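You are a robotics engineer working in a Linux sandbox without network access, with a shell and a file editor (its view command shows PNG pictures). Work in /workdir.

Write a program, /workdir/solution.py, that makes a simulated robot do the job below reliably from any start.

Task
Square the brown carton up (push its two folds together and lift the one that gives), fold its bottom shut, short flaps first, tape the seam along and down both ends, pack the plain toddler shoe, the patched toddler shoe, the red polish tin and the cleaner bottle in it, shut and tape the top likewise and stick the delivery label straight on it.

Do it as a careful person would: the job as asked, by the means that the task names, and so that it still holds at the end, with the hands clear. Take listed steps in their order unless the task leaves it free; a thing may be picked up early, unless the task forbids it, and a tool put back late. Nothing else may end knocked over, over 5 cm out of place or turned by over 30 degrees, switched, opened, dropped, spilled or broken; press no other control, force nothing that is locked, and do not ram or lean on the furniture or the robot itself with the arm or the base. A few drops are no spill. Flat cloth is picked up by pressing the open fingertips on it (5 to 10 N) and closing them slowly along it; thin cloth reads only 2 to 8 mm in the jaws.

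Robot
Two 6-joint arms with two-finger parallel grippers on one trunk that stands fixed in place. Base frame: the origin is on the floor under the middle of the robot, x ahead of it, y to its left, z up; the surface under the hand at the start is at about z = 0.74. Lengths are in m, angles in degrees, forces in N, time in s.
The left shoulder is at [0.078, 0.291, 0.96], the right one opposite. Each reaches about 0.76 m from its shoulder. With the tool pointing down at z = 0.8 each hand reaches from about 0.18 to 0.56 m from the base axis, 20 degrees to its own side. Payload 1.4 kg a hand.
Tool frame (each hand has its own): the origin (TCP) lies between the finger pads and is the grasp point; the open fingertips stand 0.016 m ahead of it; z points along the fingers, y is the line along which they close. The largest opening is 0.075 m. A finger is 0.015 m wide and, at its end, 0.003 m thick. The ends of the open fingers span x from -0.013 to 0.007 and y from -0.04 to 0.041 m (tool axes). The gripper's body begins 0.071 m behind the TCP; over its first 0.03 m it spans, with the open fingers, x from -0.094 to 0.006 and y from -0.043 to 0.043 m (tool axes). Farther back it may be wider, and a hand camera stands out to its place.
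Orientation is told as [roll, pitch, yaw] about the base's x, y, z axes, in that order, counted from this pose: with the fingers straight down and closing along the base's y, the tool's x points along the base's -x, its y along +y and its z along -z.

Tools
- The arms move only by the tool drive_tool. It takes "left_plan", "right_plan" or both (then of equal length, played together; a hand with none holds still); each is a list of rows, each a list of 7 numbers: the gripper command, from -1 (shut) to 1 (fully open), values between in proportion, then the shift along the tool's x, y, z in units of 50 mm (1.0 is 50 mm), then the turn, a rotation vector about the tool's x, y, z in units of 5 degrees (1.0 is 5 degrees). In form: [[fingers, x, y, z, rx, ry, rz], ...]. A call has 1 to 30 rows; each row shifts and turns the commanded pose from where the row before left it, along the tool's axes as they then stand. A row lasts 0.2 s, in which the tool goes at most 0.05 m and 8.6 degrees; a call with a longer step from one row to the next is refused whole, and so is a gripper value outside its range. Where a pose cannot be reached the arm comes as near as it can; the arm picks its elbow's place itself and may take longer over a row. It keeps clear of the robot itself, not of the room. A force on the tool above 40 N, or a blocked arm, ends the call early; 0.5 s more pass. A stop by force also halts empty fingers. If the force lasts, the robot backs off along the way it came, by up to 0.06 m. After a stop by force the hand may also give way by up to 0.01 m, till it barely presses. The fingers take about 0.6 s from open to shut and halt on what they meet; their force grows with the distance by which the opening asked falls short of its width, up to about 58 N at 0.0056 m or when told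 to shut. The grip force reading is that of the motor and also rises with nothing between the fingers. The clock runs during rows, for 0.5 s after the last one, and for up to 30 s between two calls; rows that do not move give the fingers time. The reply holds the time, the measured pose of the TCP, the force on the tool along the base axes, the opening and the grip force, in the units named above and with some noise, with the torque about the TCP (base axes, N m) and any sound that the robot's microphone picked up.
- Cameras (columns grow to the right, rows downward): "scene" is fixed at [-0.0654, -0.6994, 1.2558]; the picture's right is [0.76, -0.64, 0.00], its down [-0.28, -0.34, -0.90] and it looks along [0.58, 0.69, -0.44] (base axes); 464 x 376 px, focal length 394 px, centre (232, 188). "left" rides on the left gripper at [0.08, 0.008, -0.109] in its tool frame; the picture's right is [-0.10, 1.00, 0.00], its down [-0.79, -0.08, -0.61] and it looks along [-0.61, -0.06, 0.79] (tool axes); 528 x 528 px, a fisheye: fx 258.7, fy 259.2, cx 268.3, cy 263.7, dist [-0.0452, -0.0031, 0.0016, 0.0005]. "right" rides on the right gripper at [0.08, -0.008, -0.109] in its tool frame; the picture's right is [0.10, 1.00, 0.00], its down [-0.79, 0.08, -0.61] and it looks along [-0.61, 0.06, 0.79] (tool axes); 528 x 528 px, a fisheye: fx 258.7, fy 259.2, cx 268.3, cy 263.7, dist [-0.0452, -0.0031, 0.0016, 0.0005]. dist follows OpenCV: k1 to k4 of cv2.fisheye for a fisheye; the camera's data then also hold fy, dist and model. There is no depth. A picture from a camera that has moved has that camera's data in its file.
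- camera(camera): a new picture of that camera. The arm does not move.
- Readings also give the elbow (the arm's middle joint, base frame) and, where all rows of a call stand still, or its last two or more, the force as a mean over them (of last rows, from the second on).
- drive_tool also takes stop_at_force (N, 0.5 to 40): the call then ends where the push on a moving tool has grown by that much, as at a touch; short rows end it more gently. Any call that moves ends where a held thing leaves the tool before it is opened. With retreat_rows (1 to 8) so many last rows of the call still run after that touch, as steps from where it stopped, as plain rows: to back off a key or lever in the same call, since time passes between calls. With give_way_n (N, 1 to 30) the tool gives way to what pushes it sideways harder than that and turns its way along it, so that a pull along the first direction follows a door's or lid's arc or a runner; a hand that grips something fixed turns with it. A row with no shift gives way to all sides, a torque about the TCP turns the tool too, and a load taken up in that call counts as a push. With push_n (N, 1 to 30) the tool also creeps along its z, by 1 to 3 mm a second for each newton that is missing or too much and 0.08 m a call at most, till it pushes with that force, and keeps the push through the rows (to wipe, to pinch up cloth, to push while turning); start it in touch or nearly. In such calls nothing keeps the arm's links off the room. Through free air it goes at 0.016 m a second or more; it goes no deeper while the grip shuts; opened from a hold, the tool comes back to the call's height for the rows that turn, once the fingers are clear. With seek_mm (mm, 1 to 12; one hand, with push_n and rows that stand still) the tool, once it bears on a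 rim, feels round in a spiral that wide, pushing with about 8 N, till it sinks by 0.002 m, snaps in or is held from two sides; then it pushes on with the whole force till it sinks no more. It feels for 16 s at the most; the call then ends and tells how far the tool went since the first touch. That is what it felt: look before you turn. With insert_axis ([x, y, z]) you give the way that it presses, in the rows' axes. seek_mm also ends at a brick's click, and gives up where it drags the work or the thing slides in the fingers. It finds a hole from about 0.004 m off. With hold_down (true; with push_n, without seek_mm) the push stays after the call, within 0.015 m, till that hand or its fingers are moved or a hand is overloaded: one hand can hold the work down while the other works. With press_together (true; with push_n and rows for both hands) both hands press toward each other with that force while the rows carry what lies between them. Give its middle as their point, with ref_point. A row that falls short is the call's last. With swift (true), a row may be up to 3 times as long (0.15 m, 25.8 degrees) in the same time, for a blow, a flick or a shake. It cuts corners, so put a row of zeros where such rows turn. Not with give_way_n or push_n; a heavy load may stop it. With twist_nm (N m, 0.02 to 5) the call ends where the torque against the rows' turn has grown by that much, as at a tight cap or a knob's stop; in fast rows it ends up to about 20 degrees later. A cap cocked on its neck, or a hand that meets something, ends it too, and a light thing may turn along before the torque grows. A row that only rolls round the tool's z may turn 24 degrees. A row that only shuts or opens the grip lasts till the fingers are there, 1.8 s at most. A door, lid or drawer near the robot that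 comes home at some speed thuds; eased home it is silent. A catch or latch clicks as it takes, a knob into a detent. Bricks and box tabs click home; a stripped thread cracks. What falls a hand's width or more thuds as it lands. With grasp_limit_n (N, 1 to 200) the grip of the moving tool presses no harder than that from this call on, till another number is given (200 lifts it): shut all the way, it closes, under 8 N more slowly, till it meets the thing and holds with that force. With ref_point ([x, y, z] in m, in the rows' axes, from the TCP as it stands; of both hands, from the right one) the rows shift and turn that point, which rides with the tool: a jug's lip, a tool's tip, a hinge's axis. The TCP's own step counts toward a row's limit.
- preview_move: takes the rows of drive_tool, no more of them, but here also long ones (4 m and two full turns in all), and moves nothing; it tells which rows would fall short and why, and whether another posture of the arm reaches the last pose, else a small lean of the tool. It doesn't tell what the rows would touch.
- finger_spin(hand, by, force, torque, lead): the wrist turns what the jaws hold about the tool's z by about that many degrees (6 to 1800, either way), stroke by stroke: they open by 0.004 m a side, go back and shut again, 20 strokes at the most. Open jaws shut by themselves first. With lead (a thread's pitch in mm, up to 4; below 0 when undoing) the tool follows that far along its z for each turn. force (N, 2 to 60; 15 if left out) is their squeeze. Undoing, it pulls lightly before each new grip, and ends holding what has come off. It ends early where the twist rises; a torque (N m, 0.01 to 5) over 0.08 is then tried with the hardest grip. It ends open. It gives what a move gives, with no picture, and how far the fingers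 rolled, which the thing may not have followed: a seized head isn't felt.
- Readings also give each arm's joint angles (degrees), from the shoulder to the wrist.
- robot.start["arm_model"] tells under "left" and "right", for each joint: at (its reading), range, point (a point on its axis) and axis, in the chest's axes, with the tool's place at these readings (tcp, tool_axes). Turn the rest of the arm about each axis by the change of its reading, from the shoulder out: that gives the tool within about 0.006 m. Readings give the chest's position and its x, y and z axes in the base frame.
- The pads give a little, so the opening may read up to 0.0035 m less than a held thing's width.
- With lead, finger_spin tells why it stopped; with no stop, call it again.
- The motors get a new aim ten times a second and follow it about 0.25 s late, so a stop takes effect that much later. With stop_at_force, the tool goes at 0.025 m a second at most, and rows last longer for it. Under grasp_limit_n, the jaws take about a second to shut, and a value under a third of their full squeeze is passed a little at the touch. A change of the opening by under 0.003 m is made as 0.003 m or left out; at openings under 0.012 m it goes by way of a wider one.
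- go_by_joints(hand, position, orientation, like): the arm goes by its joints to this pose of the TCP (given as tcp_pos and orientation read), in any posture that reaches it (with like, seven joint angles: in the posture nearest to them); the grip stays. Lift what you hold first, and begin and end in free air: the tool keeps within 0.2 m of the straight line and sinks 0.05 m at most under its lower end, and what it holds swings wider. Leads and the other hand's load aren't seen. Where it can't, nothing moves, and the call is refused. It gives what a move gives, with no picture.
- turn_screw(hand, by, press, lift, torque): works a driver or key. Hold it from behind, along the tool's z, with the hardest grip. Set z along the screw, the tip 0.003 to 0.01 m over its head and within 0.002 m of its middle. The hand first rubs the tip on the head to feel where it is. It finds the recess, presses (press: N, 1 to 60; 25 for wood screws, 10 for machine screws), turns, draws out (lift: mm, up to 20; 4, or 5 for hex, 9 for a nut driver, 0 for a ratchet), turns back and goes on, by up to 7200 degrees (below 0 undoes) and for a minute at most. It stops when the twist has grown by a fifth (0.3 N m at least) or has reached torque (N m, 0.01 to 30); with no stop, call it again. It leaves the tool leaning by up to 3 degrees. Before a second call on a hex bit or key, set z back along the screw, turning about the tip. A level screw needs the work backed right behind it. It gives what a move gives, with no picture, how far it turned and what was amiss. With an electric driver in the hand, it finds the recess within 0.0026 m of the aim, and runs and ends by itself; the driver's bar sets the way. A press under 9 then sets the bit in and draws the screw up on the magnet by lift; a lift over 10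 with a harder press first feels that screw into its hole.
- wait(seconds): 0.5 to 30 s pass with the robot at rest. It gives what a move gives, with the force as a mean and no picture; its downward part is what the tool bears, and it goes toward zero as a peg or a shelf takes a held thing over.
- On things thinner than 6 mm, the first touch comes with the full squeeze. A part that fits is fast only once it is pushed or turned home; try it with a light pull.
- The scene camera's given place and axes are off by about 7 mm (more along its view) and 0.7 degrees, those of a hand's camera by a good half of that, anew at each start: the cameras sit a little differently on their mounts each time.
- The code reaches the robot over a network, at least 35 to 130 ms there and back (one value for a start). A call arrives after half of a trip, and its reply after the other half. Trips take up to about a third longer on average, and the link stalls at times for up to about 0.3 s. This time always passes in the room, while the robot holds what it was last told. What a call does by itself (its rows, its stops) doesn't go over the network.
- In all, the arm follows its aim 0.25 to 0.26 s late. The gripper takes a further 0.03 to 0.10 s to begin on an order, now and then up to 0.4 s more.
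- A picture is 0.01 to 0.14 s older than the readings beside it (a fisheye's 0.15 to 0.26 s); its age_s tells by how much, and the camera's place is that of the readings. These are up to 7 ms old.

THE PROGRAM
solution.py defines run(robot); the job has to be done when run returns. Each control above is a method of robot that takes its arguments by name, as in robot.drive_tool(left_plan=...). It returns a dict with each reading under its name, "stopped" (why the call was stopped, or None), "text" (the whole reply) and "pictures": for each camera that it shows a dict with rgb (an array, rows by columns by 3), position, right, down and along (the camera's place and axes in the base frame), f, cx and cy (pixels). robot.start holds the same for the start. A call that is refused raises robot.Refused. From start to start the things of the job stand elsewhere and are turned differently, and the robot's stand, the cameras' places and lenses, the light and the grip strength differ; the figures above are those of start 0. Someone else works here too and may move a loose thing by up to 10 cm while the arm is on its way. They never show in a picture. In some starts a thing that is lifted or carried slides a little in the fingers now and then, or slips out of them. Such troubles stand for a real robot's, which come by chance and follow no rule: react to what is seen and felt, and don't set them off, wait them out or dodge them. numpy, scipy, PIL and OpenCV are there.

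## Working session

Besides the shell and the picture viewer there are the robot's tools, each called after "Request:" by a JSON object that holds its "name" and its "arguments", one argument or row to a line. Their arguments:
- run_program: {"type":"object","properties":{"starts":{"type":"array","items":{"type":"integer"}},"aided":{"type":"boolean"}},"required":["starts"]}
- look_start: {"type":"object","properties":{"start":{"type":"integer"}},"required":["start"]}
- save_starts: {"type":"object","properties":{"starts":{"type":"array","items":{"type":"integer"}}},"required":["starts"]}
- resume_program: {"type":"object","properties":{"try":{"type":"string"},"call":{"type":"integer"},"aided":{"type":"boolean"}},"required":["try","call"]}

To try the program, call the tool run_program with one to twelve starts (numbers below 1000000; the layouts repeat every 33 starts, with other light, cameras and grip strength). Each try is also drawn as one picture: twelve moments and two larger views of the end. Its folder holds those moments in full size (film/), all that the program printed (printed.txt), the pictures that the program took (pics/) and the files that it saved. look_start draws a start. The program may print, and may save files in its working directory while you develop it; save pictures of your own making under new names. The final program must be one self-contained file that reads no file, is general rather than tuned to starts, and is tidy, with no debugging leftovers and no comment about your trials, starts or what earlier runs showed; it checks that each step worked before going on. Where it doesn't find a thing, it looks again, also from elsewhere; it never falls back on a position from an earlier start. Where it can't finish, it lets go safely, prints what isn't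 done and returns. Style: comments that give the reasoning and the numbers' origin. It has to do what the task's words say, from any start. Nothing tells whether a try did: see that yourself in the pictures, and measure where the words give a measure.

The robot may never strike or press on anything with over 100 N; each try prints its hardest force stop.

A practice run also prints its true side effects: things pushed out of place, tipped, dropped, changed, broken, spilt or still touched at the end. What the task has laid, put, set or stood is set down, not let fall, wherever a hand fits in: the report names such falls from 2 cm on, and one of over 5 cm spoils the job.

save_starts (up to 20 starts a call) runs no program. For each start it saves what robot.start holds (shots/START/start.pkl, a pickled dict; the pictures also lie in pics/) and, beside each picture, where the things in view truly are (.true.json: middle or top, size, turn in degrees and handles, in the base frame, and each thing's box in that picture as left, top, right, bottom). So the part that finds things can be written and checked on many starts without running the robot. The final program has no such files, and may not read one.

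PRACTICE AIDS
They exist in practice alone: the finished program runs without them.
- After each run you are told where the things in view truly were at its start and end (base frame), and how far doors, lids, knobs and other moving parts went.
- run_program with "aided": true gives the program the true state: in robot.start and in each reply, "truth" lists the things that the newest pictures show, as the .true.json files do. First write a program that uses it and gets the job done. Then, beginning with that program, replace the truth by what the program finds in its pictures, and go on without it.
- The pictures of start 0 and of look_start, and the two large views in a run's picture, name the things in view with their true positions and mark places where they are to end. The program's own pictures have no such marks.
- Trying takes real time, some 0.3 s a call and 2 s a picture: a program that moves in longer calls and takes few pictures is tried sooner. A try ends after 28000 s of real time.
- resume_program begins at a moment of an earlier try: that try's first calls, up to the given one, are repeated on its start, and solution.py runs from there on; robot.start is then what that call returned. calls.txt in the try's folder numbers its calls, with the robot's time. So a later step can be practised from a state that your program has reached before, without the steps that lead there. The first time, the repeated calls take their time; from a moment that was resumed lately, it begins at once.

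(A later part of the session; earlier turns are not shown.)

```bash
cd /workdir && cat fin/a_kin.py fin/c_shape.py fin/d_rig.py
```

```text
import collections
import functools
import itertools
import math
import re
import numpy as np
import cv2
from scipy import ndimage, optimize, spatial
from scipy.spatial.transform import Rotation

UP = np.array([0.0, 0.0, 1.0])
TABLE_Z = 0.74
HANDS = ("left", "right")
SIDE = {"left": 1.0, "right": -1.0}
FINGERS_DOWN = np.diag([-1.0, 1.0, -1.0])  # the tool's axes at orientation [0, 0, 0]


def vec(*a):
    return np.array(a, float)


def unit(v):
    v = np.asarray(v, float)
    return v / math.sqrt(v @ v)


def cross(a, b):
    return vec(a[1] * b[2] - a[2] * b[1], a[2] * b[0] - a[0] * b[2], a[0] * b[1] - a[1] * b[0])


def cs(deg):
    return math.cos(math.radians(deg)), math.sin(math.radians(deg))


def rot(axis, deg):
    x, y, z = unit(axis)
    c, s = cs(deg)
    k = 1 - c
    return np.array([[c + x * x * k, x * y * k - z * s, x * z * k + y * s],
                     [x * y * k + z * s, c + y * y * k, y * z * k - x * s],
                     [x * z * k - y * s, y * z * k + x * s, c + z * z * k]])


def rot_z(deg):
    return rot(UP, deg)


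def wrap(deg):
    return (deg + 180.0) % 360.0 - 180.0


def heading(v):
    return math.degrees(math.atan2(v[1], v[0]))


def turn_between(r0, r1):
    """Rotation vector in degrees, in r0's axes, that takes r0 to r1."""
    return np.degrees(Rotation.from_matrix(r0.T @ r1).as_rotvec())


def from_rpy(rpy):
    return Rotation.from_euler("xyz", rpy, degrees=True).as_matrix() @ FINGERS_DOWN


def to_rpy(r):
    return Rotation.from_matrix(r @ FINGERS_DOWN).as_euler("xyz", degrees=True)


def tool_axes(z, x):
    """Tool axes with the fingers along z and the camera's side (tool x) as near to x as may be."""
    z = unit(z)
    x = unit(np.asarray(x, float) - np.dot(x, z) * z)
    return np.column_stack([x, cross(z, x), z])


# Link lengths and joint ranges, read off robot.start["arm_model"].
SHOULDER_Z, SHOULDER_R, UPPER_ARM = 0.96, 0.02, 0.264
FOREARM = (0.245, 0.06)
WRIST_LINK, HAND_LENGTH, TCP_OFFSET = 0.074, 0.1663, 0.044
JOINT_LO = vec(-148, -88, 2, -88, 2, -118)
JOINT_HI = vec(173, 118, 175, 88, 178, 118)


def arm_base(hand):
    return vec(0.06, 0.3 * SIDE[hand], SHOULDER_Z)


def arm_frames(hand, q):
    """Points along the arm (shoulder, elbow, wrist pitch, wrist, TCP) and the tool's axes."""
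    s, y = SIDE[hand], vec(0, 1, 0)
    r = rot_z(-s * q[0])
    shoulder = arm_base(hand) + r @ vec(SHOULDER_R, 0, 0)
    r = r @ rot(y, q[1])
    elbow = shoulder + r @ vec(0, 0, UPPER_ARM)
    r = r @ rot(y, q[2] - 90)
    pitch = elbow + r @ vec(FOREARM[0], 0, FOREARM[1])
    r = r @ rot(y, q[3])
    wrist = pitch + r @ vec(WRIST_LINK, 0, 0)
    r = r @ rot_z(s * (q[4] - 90)) @ rot(vec(1, 0, 0), -s * q[5])
    tcp = wrist + r @ vec(HAND_LENGTH, 0, -TCP_OFFSET)
    return [shoulder, elbow, pitch, wrist, tcp], r @ np.array([[0, 0, 1.0], [0, 1, 0], [-1, 0, 0]])


def joints_for(hand, pose):
    """Joint angles for a tool pose (elbow up, reaching forward), or None beyond the arm's length."""
    s, r = SIDE[hand], pose.r
    w = pose.p - HAND_LENGTH * r[:, 2] - TCP_OFFSET * r[:, 0] - arm_base(hand)
    yaw = math.atan2(w[1], w[0])
    c, n = math.cos(yaw), math.sin(yaw)
    local = np.array([[c, n, 0], [-n, c, 0], [0, 0, 1.0]]) @ r
    z = local[:, 2]
    pitch = math.atan2(-z[2], z[0])
    if pitch < -math.pi / 2:
        pitch += 2 * math.pi
    swing = math.asin(max(-1.0, min(1.0, z[1])))
    out = math.hypot(w[0], w[1]) - SHOULDER_R - WRIST_LINK * math.cos(pitch)
    high = w[2] + WRIST_LINK * math.sin(pitch)
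    span, fore = math.hypot(out, high), math.hypot(*FOREARM)
    bend = (span ** 2 - UPPER_ARM ** 2 - fore ** 2) / (2 * UPPER_ARM * fore)
    if abs(bend) >= 1:
        return None
    bend = math.acos(bend)
    q2 = math.atan2(out, high) - math.atan2(fore * math.sin(bend), UPPER_ARM + fore * math.cos(bend))
    q3 = bend + math.atan2(FOREARM[1], FOREARM[0])
    q4 = (pitch - q2 - q3 + 1.5 * math.pi) % (2 * math.pi) - math.pi
    below = vec(-math.sin(pitch), 0, -math.cos(pitch))
    roll = math.atan2(np.dot(cross(below, local[:, 0]), z), np.dot(below, local[:, 0]))
    return np.degrees([-s * yaw, q2, q3, q4, math.pi / 2 + s * swing, -s * roll])


def margin(hand, *poses):
    """Degrees left to the nearest joint stop in these tool poses; below 0 where one is out of reach."""
    least = 90.0
    for pose in poses:
        q = joints_for(hand, pose)
        if q is None:
            return -90.0
        least = min(least, np.min(q - JOINT_LO), np.min(JOINT_HI - q), (q[2] - 20) / 2)  # the elbow is straight at 14
    return float(least)


class Trouble(Exception):
    """A step did not work out."""


class Pose:
    """A place and axes in the base frame; for a hand also the force that it is to press with there."""

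    def __init__(self, p, r=np.eye(3), push=(0, 0, 0)):
        self.p, self.r, self.push = np.array(p, float), np.array(r, float), np.array(push, float)

    def __matmul__(self, other):
        return Pose(self.at(other.p), self.r @ other.r, self.push)

    def at(self, local):
        return np.asarray(local, float) @ self.r.T + self.p

    def local(self, points):
        return (np.asarray(points, float) - self.p) @ self.r

    def inverse(self):
        return Pose(-self.r.T @ self.p, self.r.T)

    def shifted(self, by):
        return Pose(self.p + by, self.r, self.push)

    def pressing(self, push):
        return Pose(self.p, self.r, push)

    def toward(self, other, share):
        turn = Rotation.from_rotvec(np.radians(turn_between(self.r, other.r)) * share).as_matrix()
        return Pose(self.p + (other.p - self.p) * share, self.r @ turn, self.push + (other.push - self.push) * share)


def tool_pose(hand, q):
    points, r = arm_frames(hand, q)
    return Pose(points[-1], r)


def nudged(pose, by):
    return pose @ Pose(by[:3], Rotation.from_rotvec(np.radians(by[3:])).as_matrix())


class Arm:
    """Where an arm's hand and camera truly lie for its joint readings."""

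    # The likely sizes of its errors (m and degrees): the joints' zeros, the place of its foot, the camera's mount.
    LIKELY = np.array([(0.6, 0.6, 0.6, 1.8, 1.8, 1.8), (0.0045, 0.0045, 0.0015, 0.3, 0.3, 0.01), (0.0035,) * 3 + (0.3,) * 3])

    def __init__(self, hand, mount, errors=np.zeros((3, 6))):
        foot = Pose(arm_base(hand))
        self.hand, self.zeros, self.mount = hand, errors[0], nudged(mount, errors[2])
        # Pictures of the table show the feet 1.2 mm low and leaning back by 0.85 degrees on average.
        self.stand = nudged(foot, errors[1] + vec(0, 0, -0.0012, 0, -0.85, 0)) @ foot.inverse()

    def unread(self, q):
        """What the readings leave out: the zeros, and half a degree of droop in a level wrist."""
        return self.zeros + vec(0, 0, 0, 0.5 * cs(q[1] + q[2] + q[3] - 90)[0], 0, 0)

    def pose(self, q):
        return self.stand @ tool_pose(self.hand, q + self.unread(q))

    def readings(self, pose):
        q = joints_for(self.hand, self.stand.inverse() @ pose)
        return None if q is None else q - self.unread(q)


def line_of_balls(a, b, radius, step=None):
    count = 2 + int(np.linalg.norm(np.subtract(b, a)) / (step or radius))
    balls = np.full((count, 4), radius)
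    balls[:, :3] = a + np.arange(count)[:, None] / (count - 1) * np.subtract(b, a)
    return balls


@functools.lru_cache
def finger_balls(opening):
    """The two fingers, as balls (x, y, z, radius) in the tool frame. Each is a wedge, measured in the pictures."""
    balls = []
    for z, back, front, thick in ((0.0145, -0.007, 0.0, 0.003), (0.007, -0.014, 0.001, 0.0045), (0.0, -0.021, 0.002, 0.006),
                                  (-0.01, -0.031, 0.004, 0.008), (-0.02, -0.041, 0.005, 0.011),
                                  (-0.03, -0.051, 0.006, 0.015), (-0.04, -0.062, 0.008, 0.02), (-0.053, -0.09, 0.01, 0.026)):
        for side in (-1, 1):
            y = side * (opening + thick) / 2
            balls.append(line_of_balls((back + thick / 2, y, z), (front - thick / 2, y, z), thick / 2, 0.012))
    return np.vstack(balls)


BODY_BALLS = np.vstack([line_of_balls((-0.088, y, -0.078), (-0.002, y, -0.078), 0.014, 0.018) for y in (-0.033, -0.011, 0.011, 0.033)]
                       + [line_of_balls((-0.044, 0, -0.11), (-0.044, 0, -0.175), 0.03, 0.02),  # the gripper's motor
                          line_of_balls((-0.01, 0, -0.11), (0.07, 0, -0.12), 0.008, 0.015), [[0.08, 0, -0.12, 0.02]]])  # camera


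def placed(pose, balls):
    return np.column_stack([pose.at(balls[:, :3]), balls[:, 3]])


def balls_at(hand, q, opening, held=np.zeros((0, 4))):
    """The arm from the elbow on, the hand and what it holds, at joint angles q, in the base frame."""
    (shoulder, elbow, pitch, wrist, tcp), r = arm_frames(hand, q)
    motor = wrist + 0.06 * cross(unit(wrist - pitch), unit(cross(UP, shoulder - arm_base(hand))))
    return np.vstack([placed(Pose(tcp, r), np.vstack([finger_balls(round(opening, 3)), BODY_BALLS, held])),
                      line_of_balls(elbow, pitch, 0.04), line_of_balls(pitch, motor, 0.033), line_of_balls(wrist, motor, 0.032)])


def hand_balls(hand, pose, opening, *held):
    return balls_at(hand, joints_for(hand, pose), opening, *held)


def gap_between(a, b):
    return float(np.min(spatial.distance.cdist(a[:, :3], b[:, :3]) - a[:, 3:] - b[:, 3]))


def gap_to_block(balls, block, half):
    out = np.abs(block.local(balls[:, :3])) - half
    return float(np.min(np.linalg.norm(np.maximum(out, 0), axis=1) + np.minimum(out.max(axis=1), 0) - balls[:, 3]))


def block_balls(block, half):
    """Balls that fill a box."""
    radius = max(min(half), 0.012)
    spans = [np.linspace(-1, 1, 2 + int(1.5 * (h - radius) / radius)) * (h - radius) if h > radius else (0,) for h in half]
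    return np.array([(*block.at(middle), radius) for middle in itertools.product(*spans)])


def give_under(hand, q, point, force):
    """Degrees by which each joint yields to a force on a point (tool frame) of the hand."""
    if not force.any():
        return np.zeros(6)
    here = tool_pose(hand, q).at(point)
    levers = [(tool_pose(hand, q + 0.01 * step).at(point) - here) / math.radians(0.01) for step in np.eye(6)]
    return np.degrees(np.array(levers) @ force / JOINT_STIFFNESS)


def find_way(start, end, free):
    """Joint postures from start to end with free straight legs between them: two random trees, then short cuts."""
    if free(start, end):
        return [start, end]
    chance = np.random.default_rng(0)
    trees = [[[start]], [[end]]]  # each branch is the way from its root
    for turn in range(600):
        mine, theirs = trees[turn % 2], trees[1 - turn % 2]
        shares = chance.dirichlet((1, 1, 1))
        aim = shares @ [start, end, RAISED] + chance.normal(size=6) * (5 + turn / 15)
        aim = np.clip(aim, JOINT_LO + vec(6, 6, 30, 6, 6, 6), JOINT_HI - 6)
        branch = min(mine, key=lambda way: np.abs((way[-1] - aim) * SWEEP).sum())
        aim = branch[-1] + (aim - branch[-1]) * chance.uniform(0.2, 1)
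        if not free(branch[-1], aim):
            continue
        mine.append(branch + [aim])
        for facing in sorted(theirs, key=lambda way: np.abs((way[-1] - aim) * SWEEP).sum())[:2]:
            if free(aim, facing[-1]):
                way = (mine[-1] + facing[::-1])[::-1 if turn % 2 else 1]
                short = [0]
                while short[-1] < len(way) - 1:
                    short.append(next(i for i in range(len(way) - 1, short[-1], -1)
                                      if i == short[-1] + 1 or free(way[short[-1]], way[i])))
                return [way[i] for i in short]
    return None


OTHER = {"left": "right", "right": "left"}
SWEEP = np.radians(vec(0.55, 0.55, 0.45, 0.28, 0.2, 0.12))  # m that the hand goes, at most, for a degree of each joint
RAISED = vec(0, 0, 60, 60, 90, 0)  # a posture with the hand high over the table
JOINT_STIFFNESS = vec(300, 1000, 1000, 13, 16, 11)  # N m / rad: torque readings over the joints' lag
PARKED = vec(-10, -10, 75, 70, 90, 0)  # out of the other hand's way and of its pictures
# A fingertip's middle and its corners: at the foot of the ramp, and at the end of the straight edge.
FINGERTIP, RAMP_END, EDGE_END = vec(-0.004, 0, 0.016), vec(-0.008, 0, 0.016), vec(0.001, 0, 0.016)

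# What a hand holds, in the tool frame: its shape, its weight in N and middle, and the point that it pushes with.
Load = collections.namedtuple("Load", "balls weight middle point", defaults=(np.zeros((0, 4)), 0.0, FINGERTIP, FINGERTIP))
NO_LOAD = Load()


class Rig:
    """Moves the hands through true poses: the arms' errors and their give are taken out on the way."""

    def __init__(self, robot):
        self.robot, self.reply = robot, robot.start
        self.aim = {h: self.read_pose(h) for h in HANDS}  # what the controller was last told, as it reads it
        self.arms = {h: Arm(h, self.aim[h].inverse() @ Picture(robot.start["pictures"][h]).pose) for h in HANDS}
        self.goal = {h: self.pose(h) for h in HANDS}
        self.adrift = {h: False for h in HANDS}
        self.trim = {h: np.zeros(6) for h in HANDS}
        self.grip = {h: 1.0 for h in HANDS}
        self.load = {h: NO_LOAD for h in HANDS}
        self.heard = collections.Counter()
        self.blocks = {"table": (Pose((0.5, 0, TABLE_Z - 0.1)), vec(2, 2, 0.1)),  # what travel keeps clear of
                       "stand": (Pose((-0.06, 0, 0.78)), vec(0.2, 0.45, 0.1)),
                       **{h + " shoulder": (Pose(arm_base(h)), vec(0.06, 0.06, 0.07)) for h in HANDS}}

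    def read_pose(self, hand):
        return Pose(self.reply[hand + "_tcp_pos"], from_rpy(self.reply[hand + "_orientation"]))

    def joints(self, hand):
        """The joint readings; the pose reading has more digits, so it is used where it can be."""
        q = joints_for(hand, self.read_pose(hand))
        return np.delete(self.reply[hand + "_joint angles"], 2) if q is None else q

    def pose(self, hand):
        """Where the hand truly is."""
        return self.arms[hand].pose(self.joints(hand))

    def opening(self, hand):
        return self.reply[hand + "_opening"]

    def wait(self, seconds):
        self.reply = self.robot.wait(seconds=seconds)

    def picture(self, hand):
        self.wait(0.5)  # a picture is up to 0.26 s old, and the hand has to be at rest by then
        picture = Picture(self.robot.camera(camera=hand)["pictures"][hand])
        picture.pose = self.pose(hand) @ self.arms[hand].mount
        return picture

    def _command(self, hand, goal):
        q, load = self.arms[hand].readings(goal), self.load[hand]
        if q is not None:
            q = q + self.trim[hand] + give_under(hand, q, load.middle, load.weight * UP) + give_under(hand, q, load.point, goal.push)
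        if q is None or max(np.max(JOINT_LO - q), np.max(q - JOINT_HI)) > 8:
            raise Trouble(f"the {hand} hand cannot reach {np.round(goal.p, 3)}")
        # A few degrees beyond a wrist stop: keep the TCP's place and give up that much of the turn.
        place, low, high = tool_pose(hand, q).p, JOINT_LO + 0.3, JOINT_HI - 0.3
        for _ in range(6):
            if np.all((low <= q) & (q <= high)):
                break
            near = joints_for(hand, Pose(place, tool_pose(hand, np.clip(q, low, high)).r))
            q = q if near is None else near
        return tool_pose(hand, np.clip(q, low, high))

    def move(self, speed=0.15, spin=35.0, rest=0, **named):
        """Drives one hand or both through lists of poses, in step; other names go to drive_tool."""
        paths = {h: named.pop(h) for h in HANDS if h in named}
        paths = {h: [self.goal[h]] + ([p] if isinstance(p, Pose) else list(p)) for h, p in paths.items()}
        legs = max(len(p) for p in paths.values()) - 1
        for path in paths.values():
            path += [path[-1]] * (legs + 1 - len(path))
        seconds = [max(max(np.linalg.norm(p[i + 1].p - p[i].p) / speed,
                           np.linalg.norm(turn_between(p[i].r, p[i + 1].r)) / spin,
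                           np.linalg.norm(p[i + 1].push - p[i].push) / 10.0) for p in paths.values()) + 1e-6
                   for i in range(legs)]
        clock = np.concatenate([[0], np.cumsum(seconds)])
        places = np.interp(np.linspace(0, clock[-1], int(clock[-1] / 0.2) + 2)[1:], clock, np.arange(legs + 1))
        legs_at = np.minimum(places.astype(int), legs - 1)
        aims = {h: [self._command(h, path[i].toward(path[i + 1], s - i)) for i, s in zip(legs_at, places)]
                for h, path in paths.items()}
        for h, path in paths.items():
            aims[h] += [aims[h][-1]] * rest
            self.goal[h] = path[-1]
        return self._play(aims, named)

    def _play(self, aims, options):
        """Sends the aims as rows. Returns whether a touch that was asked for ended them; any other stop is trouble."""
        rows = {h: [] for h in aims}
        for i in range(len(next(iter(aims.values())))):
            # A row may go 50 mm and 8.6 degrees; longer ones are split, for both hands alike.
            pairs = {h: (steps[i - 1] if i else self.aim[h], steps[i]) for h, steps in aims.items()}
            parts = 1 + int(max(max(np.linalg.norm(b.p - a.p) / 0.049, np.linalg.norm(turn_between(a.r, b.r)) / 8.4)
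                                for a, b in pairs.values()))
            for h, (a, b) in pairs.items():
                rows[h] += [a.toward(b, (k + 1) / parts) for k in range(parts)]
        for first in range(0, len(next(iter(rows.values()))), 30):
            plans = {}
            for h, steps in rows.items():
                plans[h + "_plan"] = []
                for step in steps[first:first + 30]:
                    was = self.aim[h]
                    plans[h + "_plan"].append([self.grip[h], *(was.local(step.p) / 0.05).tolist(),
                                               *(turn_between(was.r, step.r) / 5).tolist()])
                    self.aim[h] = step
            self.reply = self.robot.drive_tool(**plans, **options)
            self.heard.update(re.findall(r"\b(rip|snap|thud)\b", self.reply["text"]))
            why = self.reply["stopped"] or ("a row fell short" if "short" in self.reply["text"] else None)
            if why:
                # The controller has taken about the places that both hands got to as their new aims.
                self.aim = {h: self.read_pose(h) for h in HANDS}
                self.goal = {h: self.pose(h) for h in HANDS}
                self.adrift = {h: True for h in HANDS}
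                if "stop_at_force" not in options:
                    raise Trouble(f"a move was stopped: {why}")
                return True
        return False

    def balls(self, hand, pose=None, opening=None):
        opening = (self.grip[hand] + 1) * 0.0375 if opening is None else opening
        return balls_at(hand, joints_for(hand, pose or self.goal[hand]), opening, self.load[hand].balls)

    def room(self, balls, *but):
        """The least gap between the balls and the known things, but for those whose names begin so."""
        return min(gap_to_block(balls, *block) for name, block in self.blocks.items() if not name.startswith(but))

    def ease(self, hand, poses, opening, *but):
        """1 where the empty hand has 12 degrees to its joint stops and 15 mm of room in all these poses; 0 for none."""
        ease = min(1, margin(hand, *poses) / 12)
        for pose in poses:
            if ease > 0:
                balls = hand_balls(hand, pose, opening)
                ease = min(ease, self.room(balls, "table", *but) / 0.015, gap_to_block(balls, *self.blocks["table"]) / 0.002)
        return ease

    def travel(self, hand, goal, room=0.03, speed=0.21):
        """Free travel by the joints, round the known things and the other arm."""
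        self.anchor(hand)
        other, opening = self.balls(OTHER[hand]), (self.grip[hand] + 1) * 0.0375

        def gaps(q):
            balls = balls_at(hand, q, opening, self.load[hand].balls)
            return balls[0, :3], vec(gap_between(balls, other), *(gap_to_block(balls, *b) for b in self.blocks.values()))

        def clear(q):
            # Near either end less room will do, but it has to grow with the distance from there.
            tip, have = gaps(q)
            need = [gap - 0.003 + 0.3 * np.linalg.norm(tip - place) for place, gap in at_ends]
            return np.all(have >= np.minimum(room, np.min(need, axis=0)))

        def free(a, b):
            shares = np.linspace(0, 1, 2 + int(np.abs((b - a) * SWEEP).sum() / 0.02))[1:]
            return all(clear(a + (b - a) * k) for k in shares[np.argsort(abs(shares - 0.5))])

        self.trim[hand] = np.zeros(6)
        ends = [joints_for(hand, pose) for pose in (self.goal[hand], goal)]
        if ends[0] is None or ends[1] is None:
            raise Trouble(f"the {hand} hand cannot reach {np.round(goal.p, 3)}")
        at_ends = [gaps(q) for q in ends]
        way = find_way(*ends, free)
        if way is None:
            raise Trouble(f"the {hand} hand finds no free way to {np.round(goal.p, 3)}")
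        poses = [tool_pose(hand, a + (b - a) * k) for a, b in zip(way, way[1:])
                 for k in np.linspace(0, 1, 2 + int(np.abs(b - a).max() / 5))[1:]]
        self.move(speed=speed, spin=speed * 180, **{hand: poses})

    def approach(self, left, right):
        """Brings both hands in, one after the other."""
        self.park("left")
        self.travel("right", right)
        self.travel("left", left)

    def park(self, *hands):
        for h in hands:
            if np.linalg.norm(self.goal[h].p - tool_pose(h, PARKED).p) > 0.01:
                self.travel(h, tool_pose(h, PARKED))

    def anchor(self, hand):
        """In free air, after a stop: make the controller's aim known again, for rows only tell steps from it."""
        if self.adrift[hand]:
            read = self.read_pose(hand)
            self.reply = self.robot.go_by_joints(hand=hand, position=read.p.tolist(), orientation=to_rpy(read.r).tolist())
            self.aim[hand], self.goal[hand], self.adrift[hand] = read, self.pose(hand), False

    def settle(self, *hands):
        """In free air: lead the joints by what friction and sag have left them short of the goal."""
        for h in hands:
            miss = self.arms[h].readings(self.goal[h]) - self.joints(h)
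            self.trim[h] = np.clip(self.trim[h] + 0.8 * miss, -4, 4)
        self.move(**{h: self.goal[h] for h in hands})

    def fingers(self, rows=3, force=200, **openings):
        """Sets the openings (in m; 0 shuts) of one hand or both, and the most that they squeeze with."""
        for h, opening in openings.items():
            self.grip[h] = float(np.clip(opening / 0.0375 - 1, -1, 1))
        self._play({h: [self.aim[h]] * rows for h in openings}, {"grasp_limit_n": force})
```

```bash
cd /workdir && cat fin/b_cam.py fin/e_calib.py fin/f_see.py
```

```text
class Picture:
    """A hand camera's fisheye picture with its lens and pose: maps between pixels and places."""

    def __init__(self, data):
        self.rgb = np.asarray(data["rgb"])
        u, _, vt = np.linalg.svd(np.column_stack([data["right"], data["down"], data["along"]]))
        self.pose = Pose(data["position"], u @ vt)
        self.f = vec(data["f"], data["fy"])
        self.c = vec(data["cx"], data["cy"]) - 0.5  # the pixels' middles lie on whole numbers here
        self.angles = np.linspace(0, 1.6, 400)
        self.radii = self.angles * (1 + sum(k * self.angles ** (2 * i + 2) for i, k in enumerate(data["dist"])))

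    def pixels(self, points):
        q = self.pose.local(points)
        out = np.maximum(np.hypot(q[..., :1], q[..., 1:2]), 1e-12)
        return q[..., :2] / out * np.interp(np.arctan2(out, q[..., 2:]), self.angles, self.radii) * self.f + self.c

    def rays(self, pixels):
        q = (np.asarray(pixels, float) - self.c) / self.f
        out = np.maximum(np.hypot(q[..., :1], q[..., 1:]), 1e-12)
        angle = np.interp(out, self.radii, self.angles)
        return np.concatenate([q / out * np.sin(angle), np.cos(angle)], axis=-1) @ self.pose.r.T

    def sample(self, image, points):
        """The values of an image of this picture's size where the points show in it."""
        at = self.pixels(points).astype(np.float32)
        return cv2.remap(image, at[..., 0], at[..., 1], cv2.INTER_LINEAR)


MAP_X, MAP_Y = (0.08, 0.92), (-0.95, 0.6)  # the part of the table's plane that is looked at


def table_grid(step):
    """Places on the table's plane: rows run along x, columns along y."""
    x, y = np.meshgrid(np.arange(*MAP_X, step), np.arange(*MAP_Y, step), indexing="ij")
    return np.stack([x, y, np.full_like(x, TABLE_Z)], axis=-1)


def tints(picture):
    """log(red / green) and log(blue / green) of each pixel: they hardly change with light and shade."""
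    rgb = np.log(cv2.GaussianBlur(picture.rgb.astype(np.float32), (0, 0), 0.7) + 2)
    return rgb[..., 0::2] - rgb[..., 1:2]


def is_teal(picture):
    """The table's paint, loosely: about 0.7 of red and 0.93 of blue to its green, whatever the colour cast."""
    tint = tints(picture)
    return (tint[..., 0] < -0.2) & (tint[..., 1] > -0.25) & (picture.rgb[..., 1] > 25)


def table_marks(picture):
    """The scuffs in the table's paint, seen as from straight above: their places and SIFT descriptors."""
    grid = table_grid(0.001)
    paint = picture.sample(is_teal(picture).astype(np.uint8), grid)
    paint = cv2.erode(cv2.morphologyEx(paint, cv2.MORPH_CLOSE, np.ones((25, 25))), np.ones((15, 15)))
    paint &= np.linalg.norm(grid - picture.pose.p, axis=-1) < 0.6  # farther off, a scuff is a blur
    scuffs = np.clip((picture.sample(tints(picture)[..., 0], grid) + 0.8) * 200, 0, 255).astype(np.uint8)
    sift = cv2.SIFT_create(contrastThreshold=0.012, edgeThreshold=20)
    spots = list({k.pt: cv2.KeyPoint(*k.pt, k.size, 0, k.response, k.octave)
                  for k in sift.detect(scuffs, paint) if k.size < 16}.values())
    if len(spots) < 8:
        return None
    spots, looks = sift.compute(scuffs, spots)
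    return grid[0, 0] + 0.001 * np.array([(k.pt[1], k.pt[0], 0) for k in spots]), looks


def shared_marks(pictures):
    """Marks that two pictures share: both pictures' numbers, and the ray to the mark in each camera's axes."""
    marks = [table_marks(picture) for picture in pictures]
    pairs, rays = [], []
    for i, j in itertools.combinations([i for i, m in enumerate(marks) if m], 2):
        unlike = spatial.distance.cdist(marks[i][1], marks[j][1])
        unlike[spatial.distance.cdist(marks[i][0], marks[j][0]) > 0.1] = 1e4  # 6 degrees at 0.4 m, twice over
        best, second = np.sort(unlike, axis=1)[:, :2].T
        sure = (best < 0.8 * second) & (best < 250)
        a, b = marks[i][0][sure], marks[j][0][unlike.argmin(axis=1)[sure]]
        agree = cv2.findHomography(a[:, :2], b[:, :2], cv2.RANSAC, 0.002)[1] if len(a) >= 8 else None
        if agree is not None and agree.sum() >= 8:
            for k in np.random.default_rng(0).permutation(np.flatnonzero(agree))[:25]:
                pairs.append((i, j))
                rays.append((pictures[i].pose.local(a[k]), pictures[j].pose.local(b[k])))
    return np.array(pairs), np.array(rays)


def calibrate(shots, mounts):
    """Finds how both arms and their cameras truly lie, from pictures of the table, and returns them as Arms.

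    A shot is (hand, joint readings, picture). The rays to a mark have to meet on the table. Each unknown is
    counted in its likely size; each picture may be off by 0.8 mm and 0.15 degrees of play in the gears.
    The pictures get their true poses.
    """
    pairs, rays = shared_marks([picture for _, _, picture in shots])
    seen = np.bincount(pairs.ravel().astype(int), minlength=len(shots))
    if min(sum(n > 0 for n, shot in zip(seen, shots) if shot[0] == h) for h in HANDS) < 5:
        raise Trouble("too few marks on the table to calibrate by")
    sizes = np.vstack([Arm.LIKELY, Arm.LIKELY, np.tile(np.repeat((0.0008, 0.15), 3), (len(shots), 1))]).ravel()

    def model(x):
        x = (x * sizes).reshape(-1, 6)
        arms = {h: Arm(h, mounts[h], x[3 * i:3 * i + 3]) for i, h in enumerate(HANDS)}
        return arms, [nudged(arms[h].pose(q) @ arms[h].mount, play) for (h, q, _), play in zip(shots, x[6:])]

    def misses(x):
        poses = model(x)[1]
        eyes, axes = np.array([p.p for p in poses])[pairs], np.array([p.r for p in poses])[pairs]
        ways = np.einsum("...ij,...j", axes, rays)
        sights = ways * (TABLE_Z - eyes[..., 2:]) / ways[..., 2:]
        apart = (eyes + sights)[:, 0, :2] - (eyes + sights)[:, 1, :2]
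        # A mark is good to 2 mrad, more on a slanting ray.
        return (apart / (0.002 * np.mean(np.sum(sights ** 2, axis=-1) / -sights[..., 2], axis=1))[:, None]).ravel()

    x = np.zeros(len(sizes))
    for turn, tolerance in enumerate((100, 20, 6, 3, 2, 2, 2, 2)):
        miss = misses(x)
        if turn in (0, 1, 4):
            slopes = np.column_stack([(misses(x + 0.01 * step) - miss) / 0.01 for step in np.eye(len(x))])
        weighed = slopes.T / (1 + (miss / tolerance) ** 2)
        x = x - np.linalg.solve(weighed @ slopes + np.eye(len(x)), weighed @ miss + x)
    arms, poses = model(x)
    log("calibrate", len(pairs), seen, "miss", np.median(abs(miss)).round(2), "play", np.sqrt(np.mean(x[36:] ** 2)).round(2), "errors", np.sqrt(np.mean(x[:36] ** 2)).round(2))
    for (_, _, picture), pose in zip(shots, poses):
        picture.pose = pose
    return arms


def table_tint(pictures):
    return np.median(np.vstack([tints(picture)[is_teal(picture)] for picture in pictures]), axis=0)


def sort_colours(picture, table, arms):
    """Gives the picture its map of colours, told from the table's own tint; the robot's arms count as none.

    From the table's tint, greys lie at (0.33, 0), card at (0.52, -0.28), red at (1.2, -0.05) and the
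    bottle's cap at (-0.3, -0.55); the limits lie between these.
    """
    u, v = np.moveaxis(tints(picture) - table, -1, 0)
    light = cv2.GaussianBlur(picture.rgb[..., 1].astype(np.float32), (0, 0), 0.7)
    hidden = np.zeros(u.shape, np.uint8)
    away = np.linalg.norm(arms[:, :3] - picture.pose.p, axis=1)
    ahead = (picture.pose.local(arms[:, :3])[:, 2] > 0.2 * away) & (away > 2 * arms[:, 3])
    for at, size in zip(picture.pixels(arms[ahead, :3]), (arms[ahead, 3] + 0.005) / away[ahead] * picture.f[0]):
        cv2.circle(hidden, tuple(at.astype(int).tolist()), int(1.1 * size), 1, -1)
    lit = picture.rgb.max(axis=-1) > 20
    teal = lit & (u < 0.17) & (abs(v + 0.02) < 0.13)
    red = lit & (u > 0.65) & (v > 0.06 - 0.3 * u)
    brown = lit & (u > 0.36) & (v < -0.17) & ~red
    green = lit & (u < 0.12) & (v < -0.22)
    bare = np.median(light[teal]) if teal.any() else 100
    grey = (abs(u - 0.33) < 0.14) & (abs(v) < 0.17)
    white = grey & (light > 1.35 * bare) & (hidden == 0)
    dark = (light < 1.1 * bare) & (light > 8) & (hidden == 0)
    # Scuffed paint lies on the line from the table's tint toward (0.33, -0.1).
    paint = ndimage.binary_opening(lit & (u < 0.25) & (abs(v + 0.3 * np.maximum(u, 0)) < 0.06) & (hidden == 0), np.ones((3, 3)))
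    picture.colours = {"teal": teal, "paint": paint, "red": red, "brown": brown, "green": green, "white": white, "dark": dark,
                       "shown": (hidden == 0) & (light > 8)}


class View:
    """One place of a picture as a pinhole camera would see it, so that straight edges are straight."""

    HALF = 110  # pixels

    def __init__(self, picture, centre, radius, table):
        ray = centre - picture.pose.p
        self.picture, self.pose = picture, Pose(picture.pose.p, tool_axes(ray, picture.pose.r[:, 0]))
        self.f = self.HALF / math.tan(math.asin(min(radius / np.linalg.norm(ray), 0.88)))
        across = (np.arange(2 * self.HALF + 1) - self.HALF) / self.f
        x, y = np.meshgrid(across, across)
        rays = np.stack([x, y, np.ones_like(x)], axis=-1) @ self.pose.r.T
        self.at = picture.pixels(self.pose.p + rays).astype(np.float32)
        # Wall, soles and tape are brown too, so brown only tells of the carton where the table is behind it.
        self.over_table = table(self.pose.p + rays * (TABLE_Z - self.pose.p[2]) / np.minimum(rays[..., 2:], -1e-3))
        self.maps = {}

    def worth(self, weights):
        """What each pixel tells for a part whose colours count by these weights."""
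        if weights not in self.maps:
            self.maps[weights] = sum(weight * (self.over_table if name == "brown" else 1) * cv2.remap(
                self.picture.colours[name].astype(np.float32), self.at[..., 0], self.at[..., 1], cv2.INTER_LINEAR)
                for name, weight in weights).astype(np.float32)
        return self.maps[weights]

    def outline(self, solids):
        mask = np.zeros(self.at.shape[:2], np.uint8)
        for corners in solids:
            q = self.pose.local(corners)
            at = np.clip(q[:, :2] / np.maximum(q[:, 2:], 0.01) * self.f + self.HALF, -3000, 3000)
            cv2.fillConvexPoly(mask, cv2.convexHull(np.round(16 * at).astype(np.int32)), 1, shift=4)
        return mask

    def score(self, parts):
        total = 0.0
        for solids, weights in parts:
            mask = self.outline(solids)
            total += cv2.mean(self.worth(weights), mask)[0] * cv2.countNonZero(mask)
        return total


def climb(score, start, steps, halvings):
    """Compass search: it copes with a score that counts whole pixels."""
    x, best, steps = np.array(start, float), score(start), np.array(steps, float)
    for _ in range(halvings):
        for _ in range(12):
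            before = x
            for move in np.diag(steps)[steps > 0]:
                for sign in (1, -1):
                    value = score(x + sign * move)
                    if value > best:
                        x, best = x + sign * move, value
                        break
            if before is x:
                break
            value = score(2 * x - before)
            if value > best:
                x, best = 2 * x - before, value
        steps /= 2
    return x, best


def cuboid(xs, ys, zs):
    return np.array(list(itertools.product(xs, ys, zs)), float)


def drum(x, y, radius, zs):
    return np.array([(x + radius * cs(a)[0], y + radius * cs(a)[1], z) for a in range(0, 360, 20) for z in zs])


def mirrored(points):
    return np.array([(x, side * y, z) for x, y, z in points for side in (1, -1)])


def level(x, y, turn):
    return Pose((x, y, TABLE_Z), rot_z(turn))


def counts(**weights):
    return tuple(weights.items())


# A thing, in its own frame (on the table, under its middle); all sizes were measured in the pictures.
# looks: parts, each a list of convex solids and the weights that the colours count by inside their outline.
# spot: the colour, height and size by which it is first spotted; turns: those to try; sure: the least agreement.
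# bulk: boxes round it, each its middle and half its size.
Thing = collections.namedtuple("Thing", "looks spot turns sure bulk")
SHOE = Thing([([mirrored([(-0.072, 0.008, 0.003), (-0.058, 0.021, 0.003), (0.025, 0.0275, 0.003), (0.055, 0.024, 0.003),
                          (0.072, 0.009, 0.005), (0.06, 0.014, 0.018), (0.025, 0.018, 0.026), (-0.005, 0.006, 0.04),
                          (-0.055, 0.017, 0.039), (-0.068, 0.006, 0.042)])], counts(red=1, teal=-1)),
              # The opening, which is not red, tells the heel from the toe.
              ([mirrored([(-0.06, 0.005, 0.039), (-0.048, 0.012, 0.037), (-0.025, 0.012, 0.035)])], counts(red=-2))],
             ("red", 0.025, 0.06), range(0, 360, 45), 0.36, [((0, 0, 0.021), (0.072, 0.028, 0.021))])
TIN = Thing([([drum(0, 0, 0.029, (0, 0.024))], counts(red=2, teal=-1)), ([drum(0, 0, 0.04, (0, 0.024))], counts(red=-1))],
            ("red", 0.02, 0.05), (0,), 0.5, [((0, 0, 0.012), (0.029, 0.029, 0.012))])
BOTTLE = Thing([([drum(0, 0, 0.019, (0, 0.058))], counts(white=0.3, green=0.3, teal=-0.6)),
                ([drum(0, 0, 0.012, (0.072, 0.089))], counts(green=2, teal=-1))],
               ("green", 0.082, 0.025), (0,), 0.3, [((0, 0, 0.0445), (0.019, 0.019, 0.0445))])
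# The label lies on its feeder, 75 mm high, with its free end (-x) toward the robot.
LABEL = Thing([([cuboid((-0.057, 0.057), (-0.038, 0.038), (0.075,))], counts(white=1.6, dark=-0.7)),
               ([cuboid((-0.07, 0.072), (-0.053, 0.053), (0.075,))], counts(white=-0.6))],
              ("white", 0.075, 0.09), (-40, 0, 40), 0.4, [((0.027, 0, 0.037), (0.06, 0.06, 0.037))])
# The tape gun lies on its side; its frame is under the handle, with x toward the nose.
GUN = Thing([([cuboid((-0.0595, 0.07), (-0.011, 0.011), (0.012, 0.046)), drum(0.125, 0.026, 0.038, (0.056,))], counts(red=1, teal=-1)),
             ([drum(0.125, 0.026, 0.055, (0.006, 0.054)), drum(0.235, -0.035, 0.0125, (0.004, 0.054))], counts(teal=-1))],
            ("red", 0.05, 0.06), range(-60, 121, 30), 0.55,
            [((0.005, 0, 0.029), (0.065, 0.012, 0.018)), ((0.125, 0.026, 0.029), (0.05, 0.055, 0.029)), ((0.21, -0.025, 0.029), (0.038, 0.023, 0.029))])
# The flat carton, with x along its walls to the robot's right. Its bottom flaps face the robot.
FLAT = Thing([([cuboid((-0.206, 0.206), (-0.1405, 0.1405), (0, 0.008))], counts(brown=1, teal=-1))],
             ("brown", 0.005, 0.25), (-120, -90, -60), 0.6, [((0, 0, 0.007), (0.207, 0.141, 0.007))])
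THINGS = {"gun": GUN, "carton": FLAT, "label": LABEL, "plain shoe": SHOE, "patched shoe": SHOE, "tin": TIN, "bottle": BOTTLE}
GOODS = ("plain shoe", "patched shoe", "tin", "bottle")


def placed_looks(looks, pose):
    return [([pose.at(solid) for solid in solids], weights) for solids, weights in looks]


def bulk_blocks(thing, pose):
    return [(pose @ Pose(middle), np.array(half)) for middle, half in thing.bulk]


def bulk_balls(thing, pose):
    return np.vstack([block_balls(*block) for block in bulk_blocks(thing, pose)])


# The squared carton: creases 240 by 170 mm apart, walls 111 mm high, long flaps 85 and short ones 79 mm, board 4 mm.
# Its frame lies amid the walls, with x along the long walls (to the robot's left) and y toward the robot.
LONG, SHORT, WALL, FLAP = 0.12, 0.085, 0.0555, 0.085
OUTSIDE = vec(0.124, 0.089)
OPEN, HALF_SHUT, SHUT = "open", "short flaps in", "shut"


class Carton:
    """The squared carton: where it is, whether it lies on a long wall, and how its two ends are."""

    def __init__(self, place, lying, lower, upper, shear=0.0):
        self.place, self.lying, self.lower, self.upper, self.shear = np.array(place, float), lying, lower, upper, shear
        self.below, self.above = (WALL + (0.0025 if end == SHUT else FLAP + 0.001) for end in (lower, upper))

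    def frame(self):
        """On the table under the walls' middle."""
        return level(*self.place)

    def walls(self):
        """The walls' frame. When it lies, its upper end faces the robot."""
        if self.lying:
            return self.frame() @ Pose((0, 0, 0.004 + SHORT * cs(self.shear)[0]), rot(vec(1, 0, 0), -90))
        return self.frame() @ Pose((0, 0, self.below))

    def height(self):
        return self.below + self.above

    def block(self):
        half = vec(OUTSIDE[0] + abs(SHORT * cs(self.shear)[1]), OUTSIDE[1], self.height() / 2)
        return self.walls() @ Pose((0, 0, (self.above - self.below) / 2)), half

    def looks(self):
        def plate(xs, ys, zs):
            corners = cuboid(xs, ys, zs)
            return corners + np.outer(corners[:, 1], (-cs(self.shear)[1], cs(self.shear)[0] - 1, 0))
        x, y = OUTSIDE
        ends = [-self.below + 0.006 * (self.lower == OPEN), self.above - 0.006 if self.upper == OPEN else WALL]
        solids = [plate((0.001 - LONG, LONG - 0.001), (side * y, side * SHORT), (-self.below, self.above)) for side in (1, -1)]
        solids += [plate((side * x, side * LONG), (0.002 - SHORT, SHORT - 0.002), ends) for side in (1, -1)]
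        solids += [plate((-LONG, LONG), (-y, y), (z,)) for z, end in ((-self.below, self.lower), (self.above, self.upper)) if end == SHUT]
        if self.upper == HALF_SHUT:
            solids += [plate((side * x, side * 0.043), (-SHORT, SHORT), (WALL,)) for side in (1, -1)]
        # Card that shows round the outline counts against it.
        round_it = plate((-x - 0.03, x + 0.03), (-y - 0.03, y + 0.03), (-self.below - 0.03, self.above + 0.03))
        return placed_looks([(solids, counts(brown=2, teal=-1, white=-1)), ([round_it], counts(brown=-1))], self.walls())

    def at(self, x):
        """The same carton at other numbers: its place, and its shear if there is a fourth."""
        return Carton(x[:3], self.lying, self.lower, self.upper, *x[3:])


def fit(pictures, model, guess, steps, table, leeway=0.03, most=3, halvings=6):
    """Moves a model till it covers its colours best, in the pictures that show the place best.

    Returns its numbers and how well they agree: 1 where all of its outline has the right colour.
    """
    corners = np.vstack(model(guess)[0][0])
    centre = (corners.min(axis=0) + corners.max(axis=0)) / 2
    radius = max(np.linalg.norm(solid - centre, axis=1).max() for solids, _ in model(guess) for solid in solids) + leeway

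    def shows(picture):
        at = picture.pixels(np.vstack([corners, centre]))
        inside = np.linalg.norm(at - picture.c, axis=1) < 250
        column, row = np.clip(at.astype(int), 0, np.array(picture.rgb.shape[:2]) - 1).T
        ray = centre - picture.pose.p
        return np.mean(inside & picture.colours["shown"][row, column]) ** 2 * -ray[2] / (ray @ ray)

    views = [View(picture, centre, radius, table) for picture in sorted(pictures, key=shows)[-most:] if shows(picture) > 0.1]
    if not views:
        return np.array(guess, float), 0.0
    areas = []  # what can't be told does not count against the model, up to half of it
    for view in views:
        solids, weights = model(guess)[0]
        mask, told = view.outline(solids), view.worth(counts(shown=1)) * (view.over_table if "brown" in dict(weights) else 1)
        areas.append(max(cv2.countNonZero(mask), 1) * max(0.5, cv2.mean(told, mask)[0]))

    def score(x):
        parts = model(x)
        return np.mean([view.score(parts) / area for view, area in zip(views, areas)])

    return climb(score, guess, steps, halvings)


def spots(pictures, colour, height, size):
    """Places where most pictures show a patch of a colour at this height, the likeliest first."""
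    grid = table_grid(0.005) + height * UP
    votes, seen = 0.0, 0.5
    for picture in pictures:
        near = np.linalg.norm(grid - picture.pose.p, axis=-1) < 0.65
        shown = near * picture.sample(picture.colours["shown"].astype(np.float32), grid)
        votes, seen = votes + shown * picture.sample(picture.colours[colour].astype(np.float32), grid), seen + shown
    share = ndimage.gaussian_filter(votes / seen, size / 0.015) - ndimage.gaussian_filter(votes / seen, size / 0.006)
    peaks = (share == ndimage.maximum_filter(share, int(size / 0.005) | 1)) & (share > 0.05)
    return grid[peaks][np.argsort(-share[peaks])]
```

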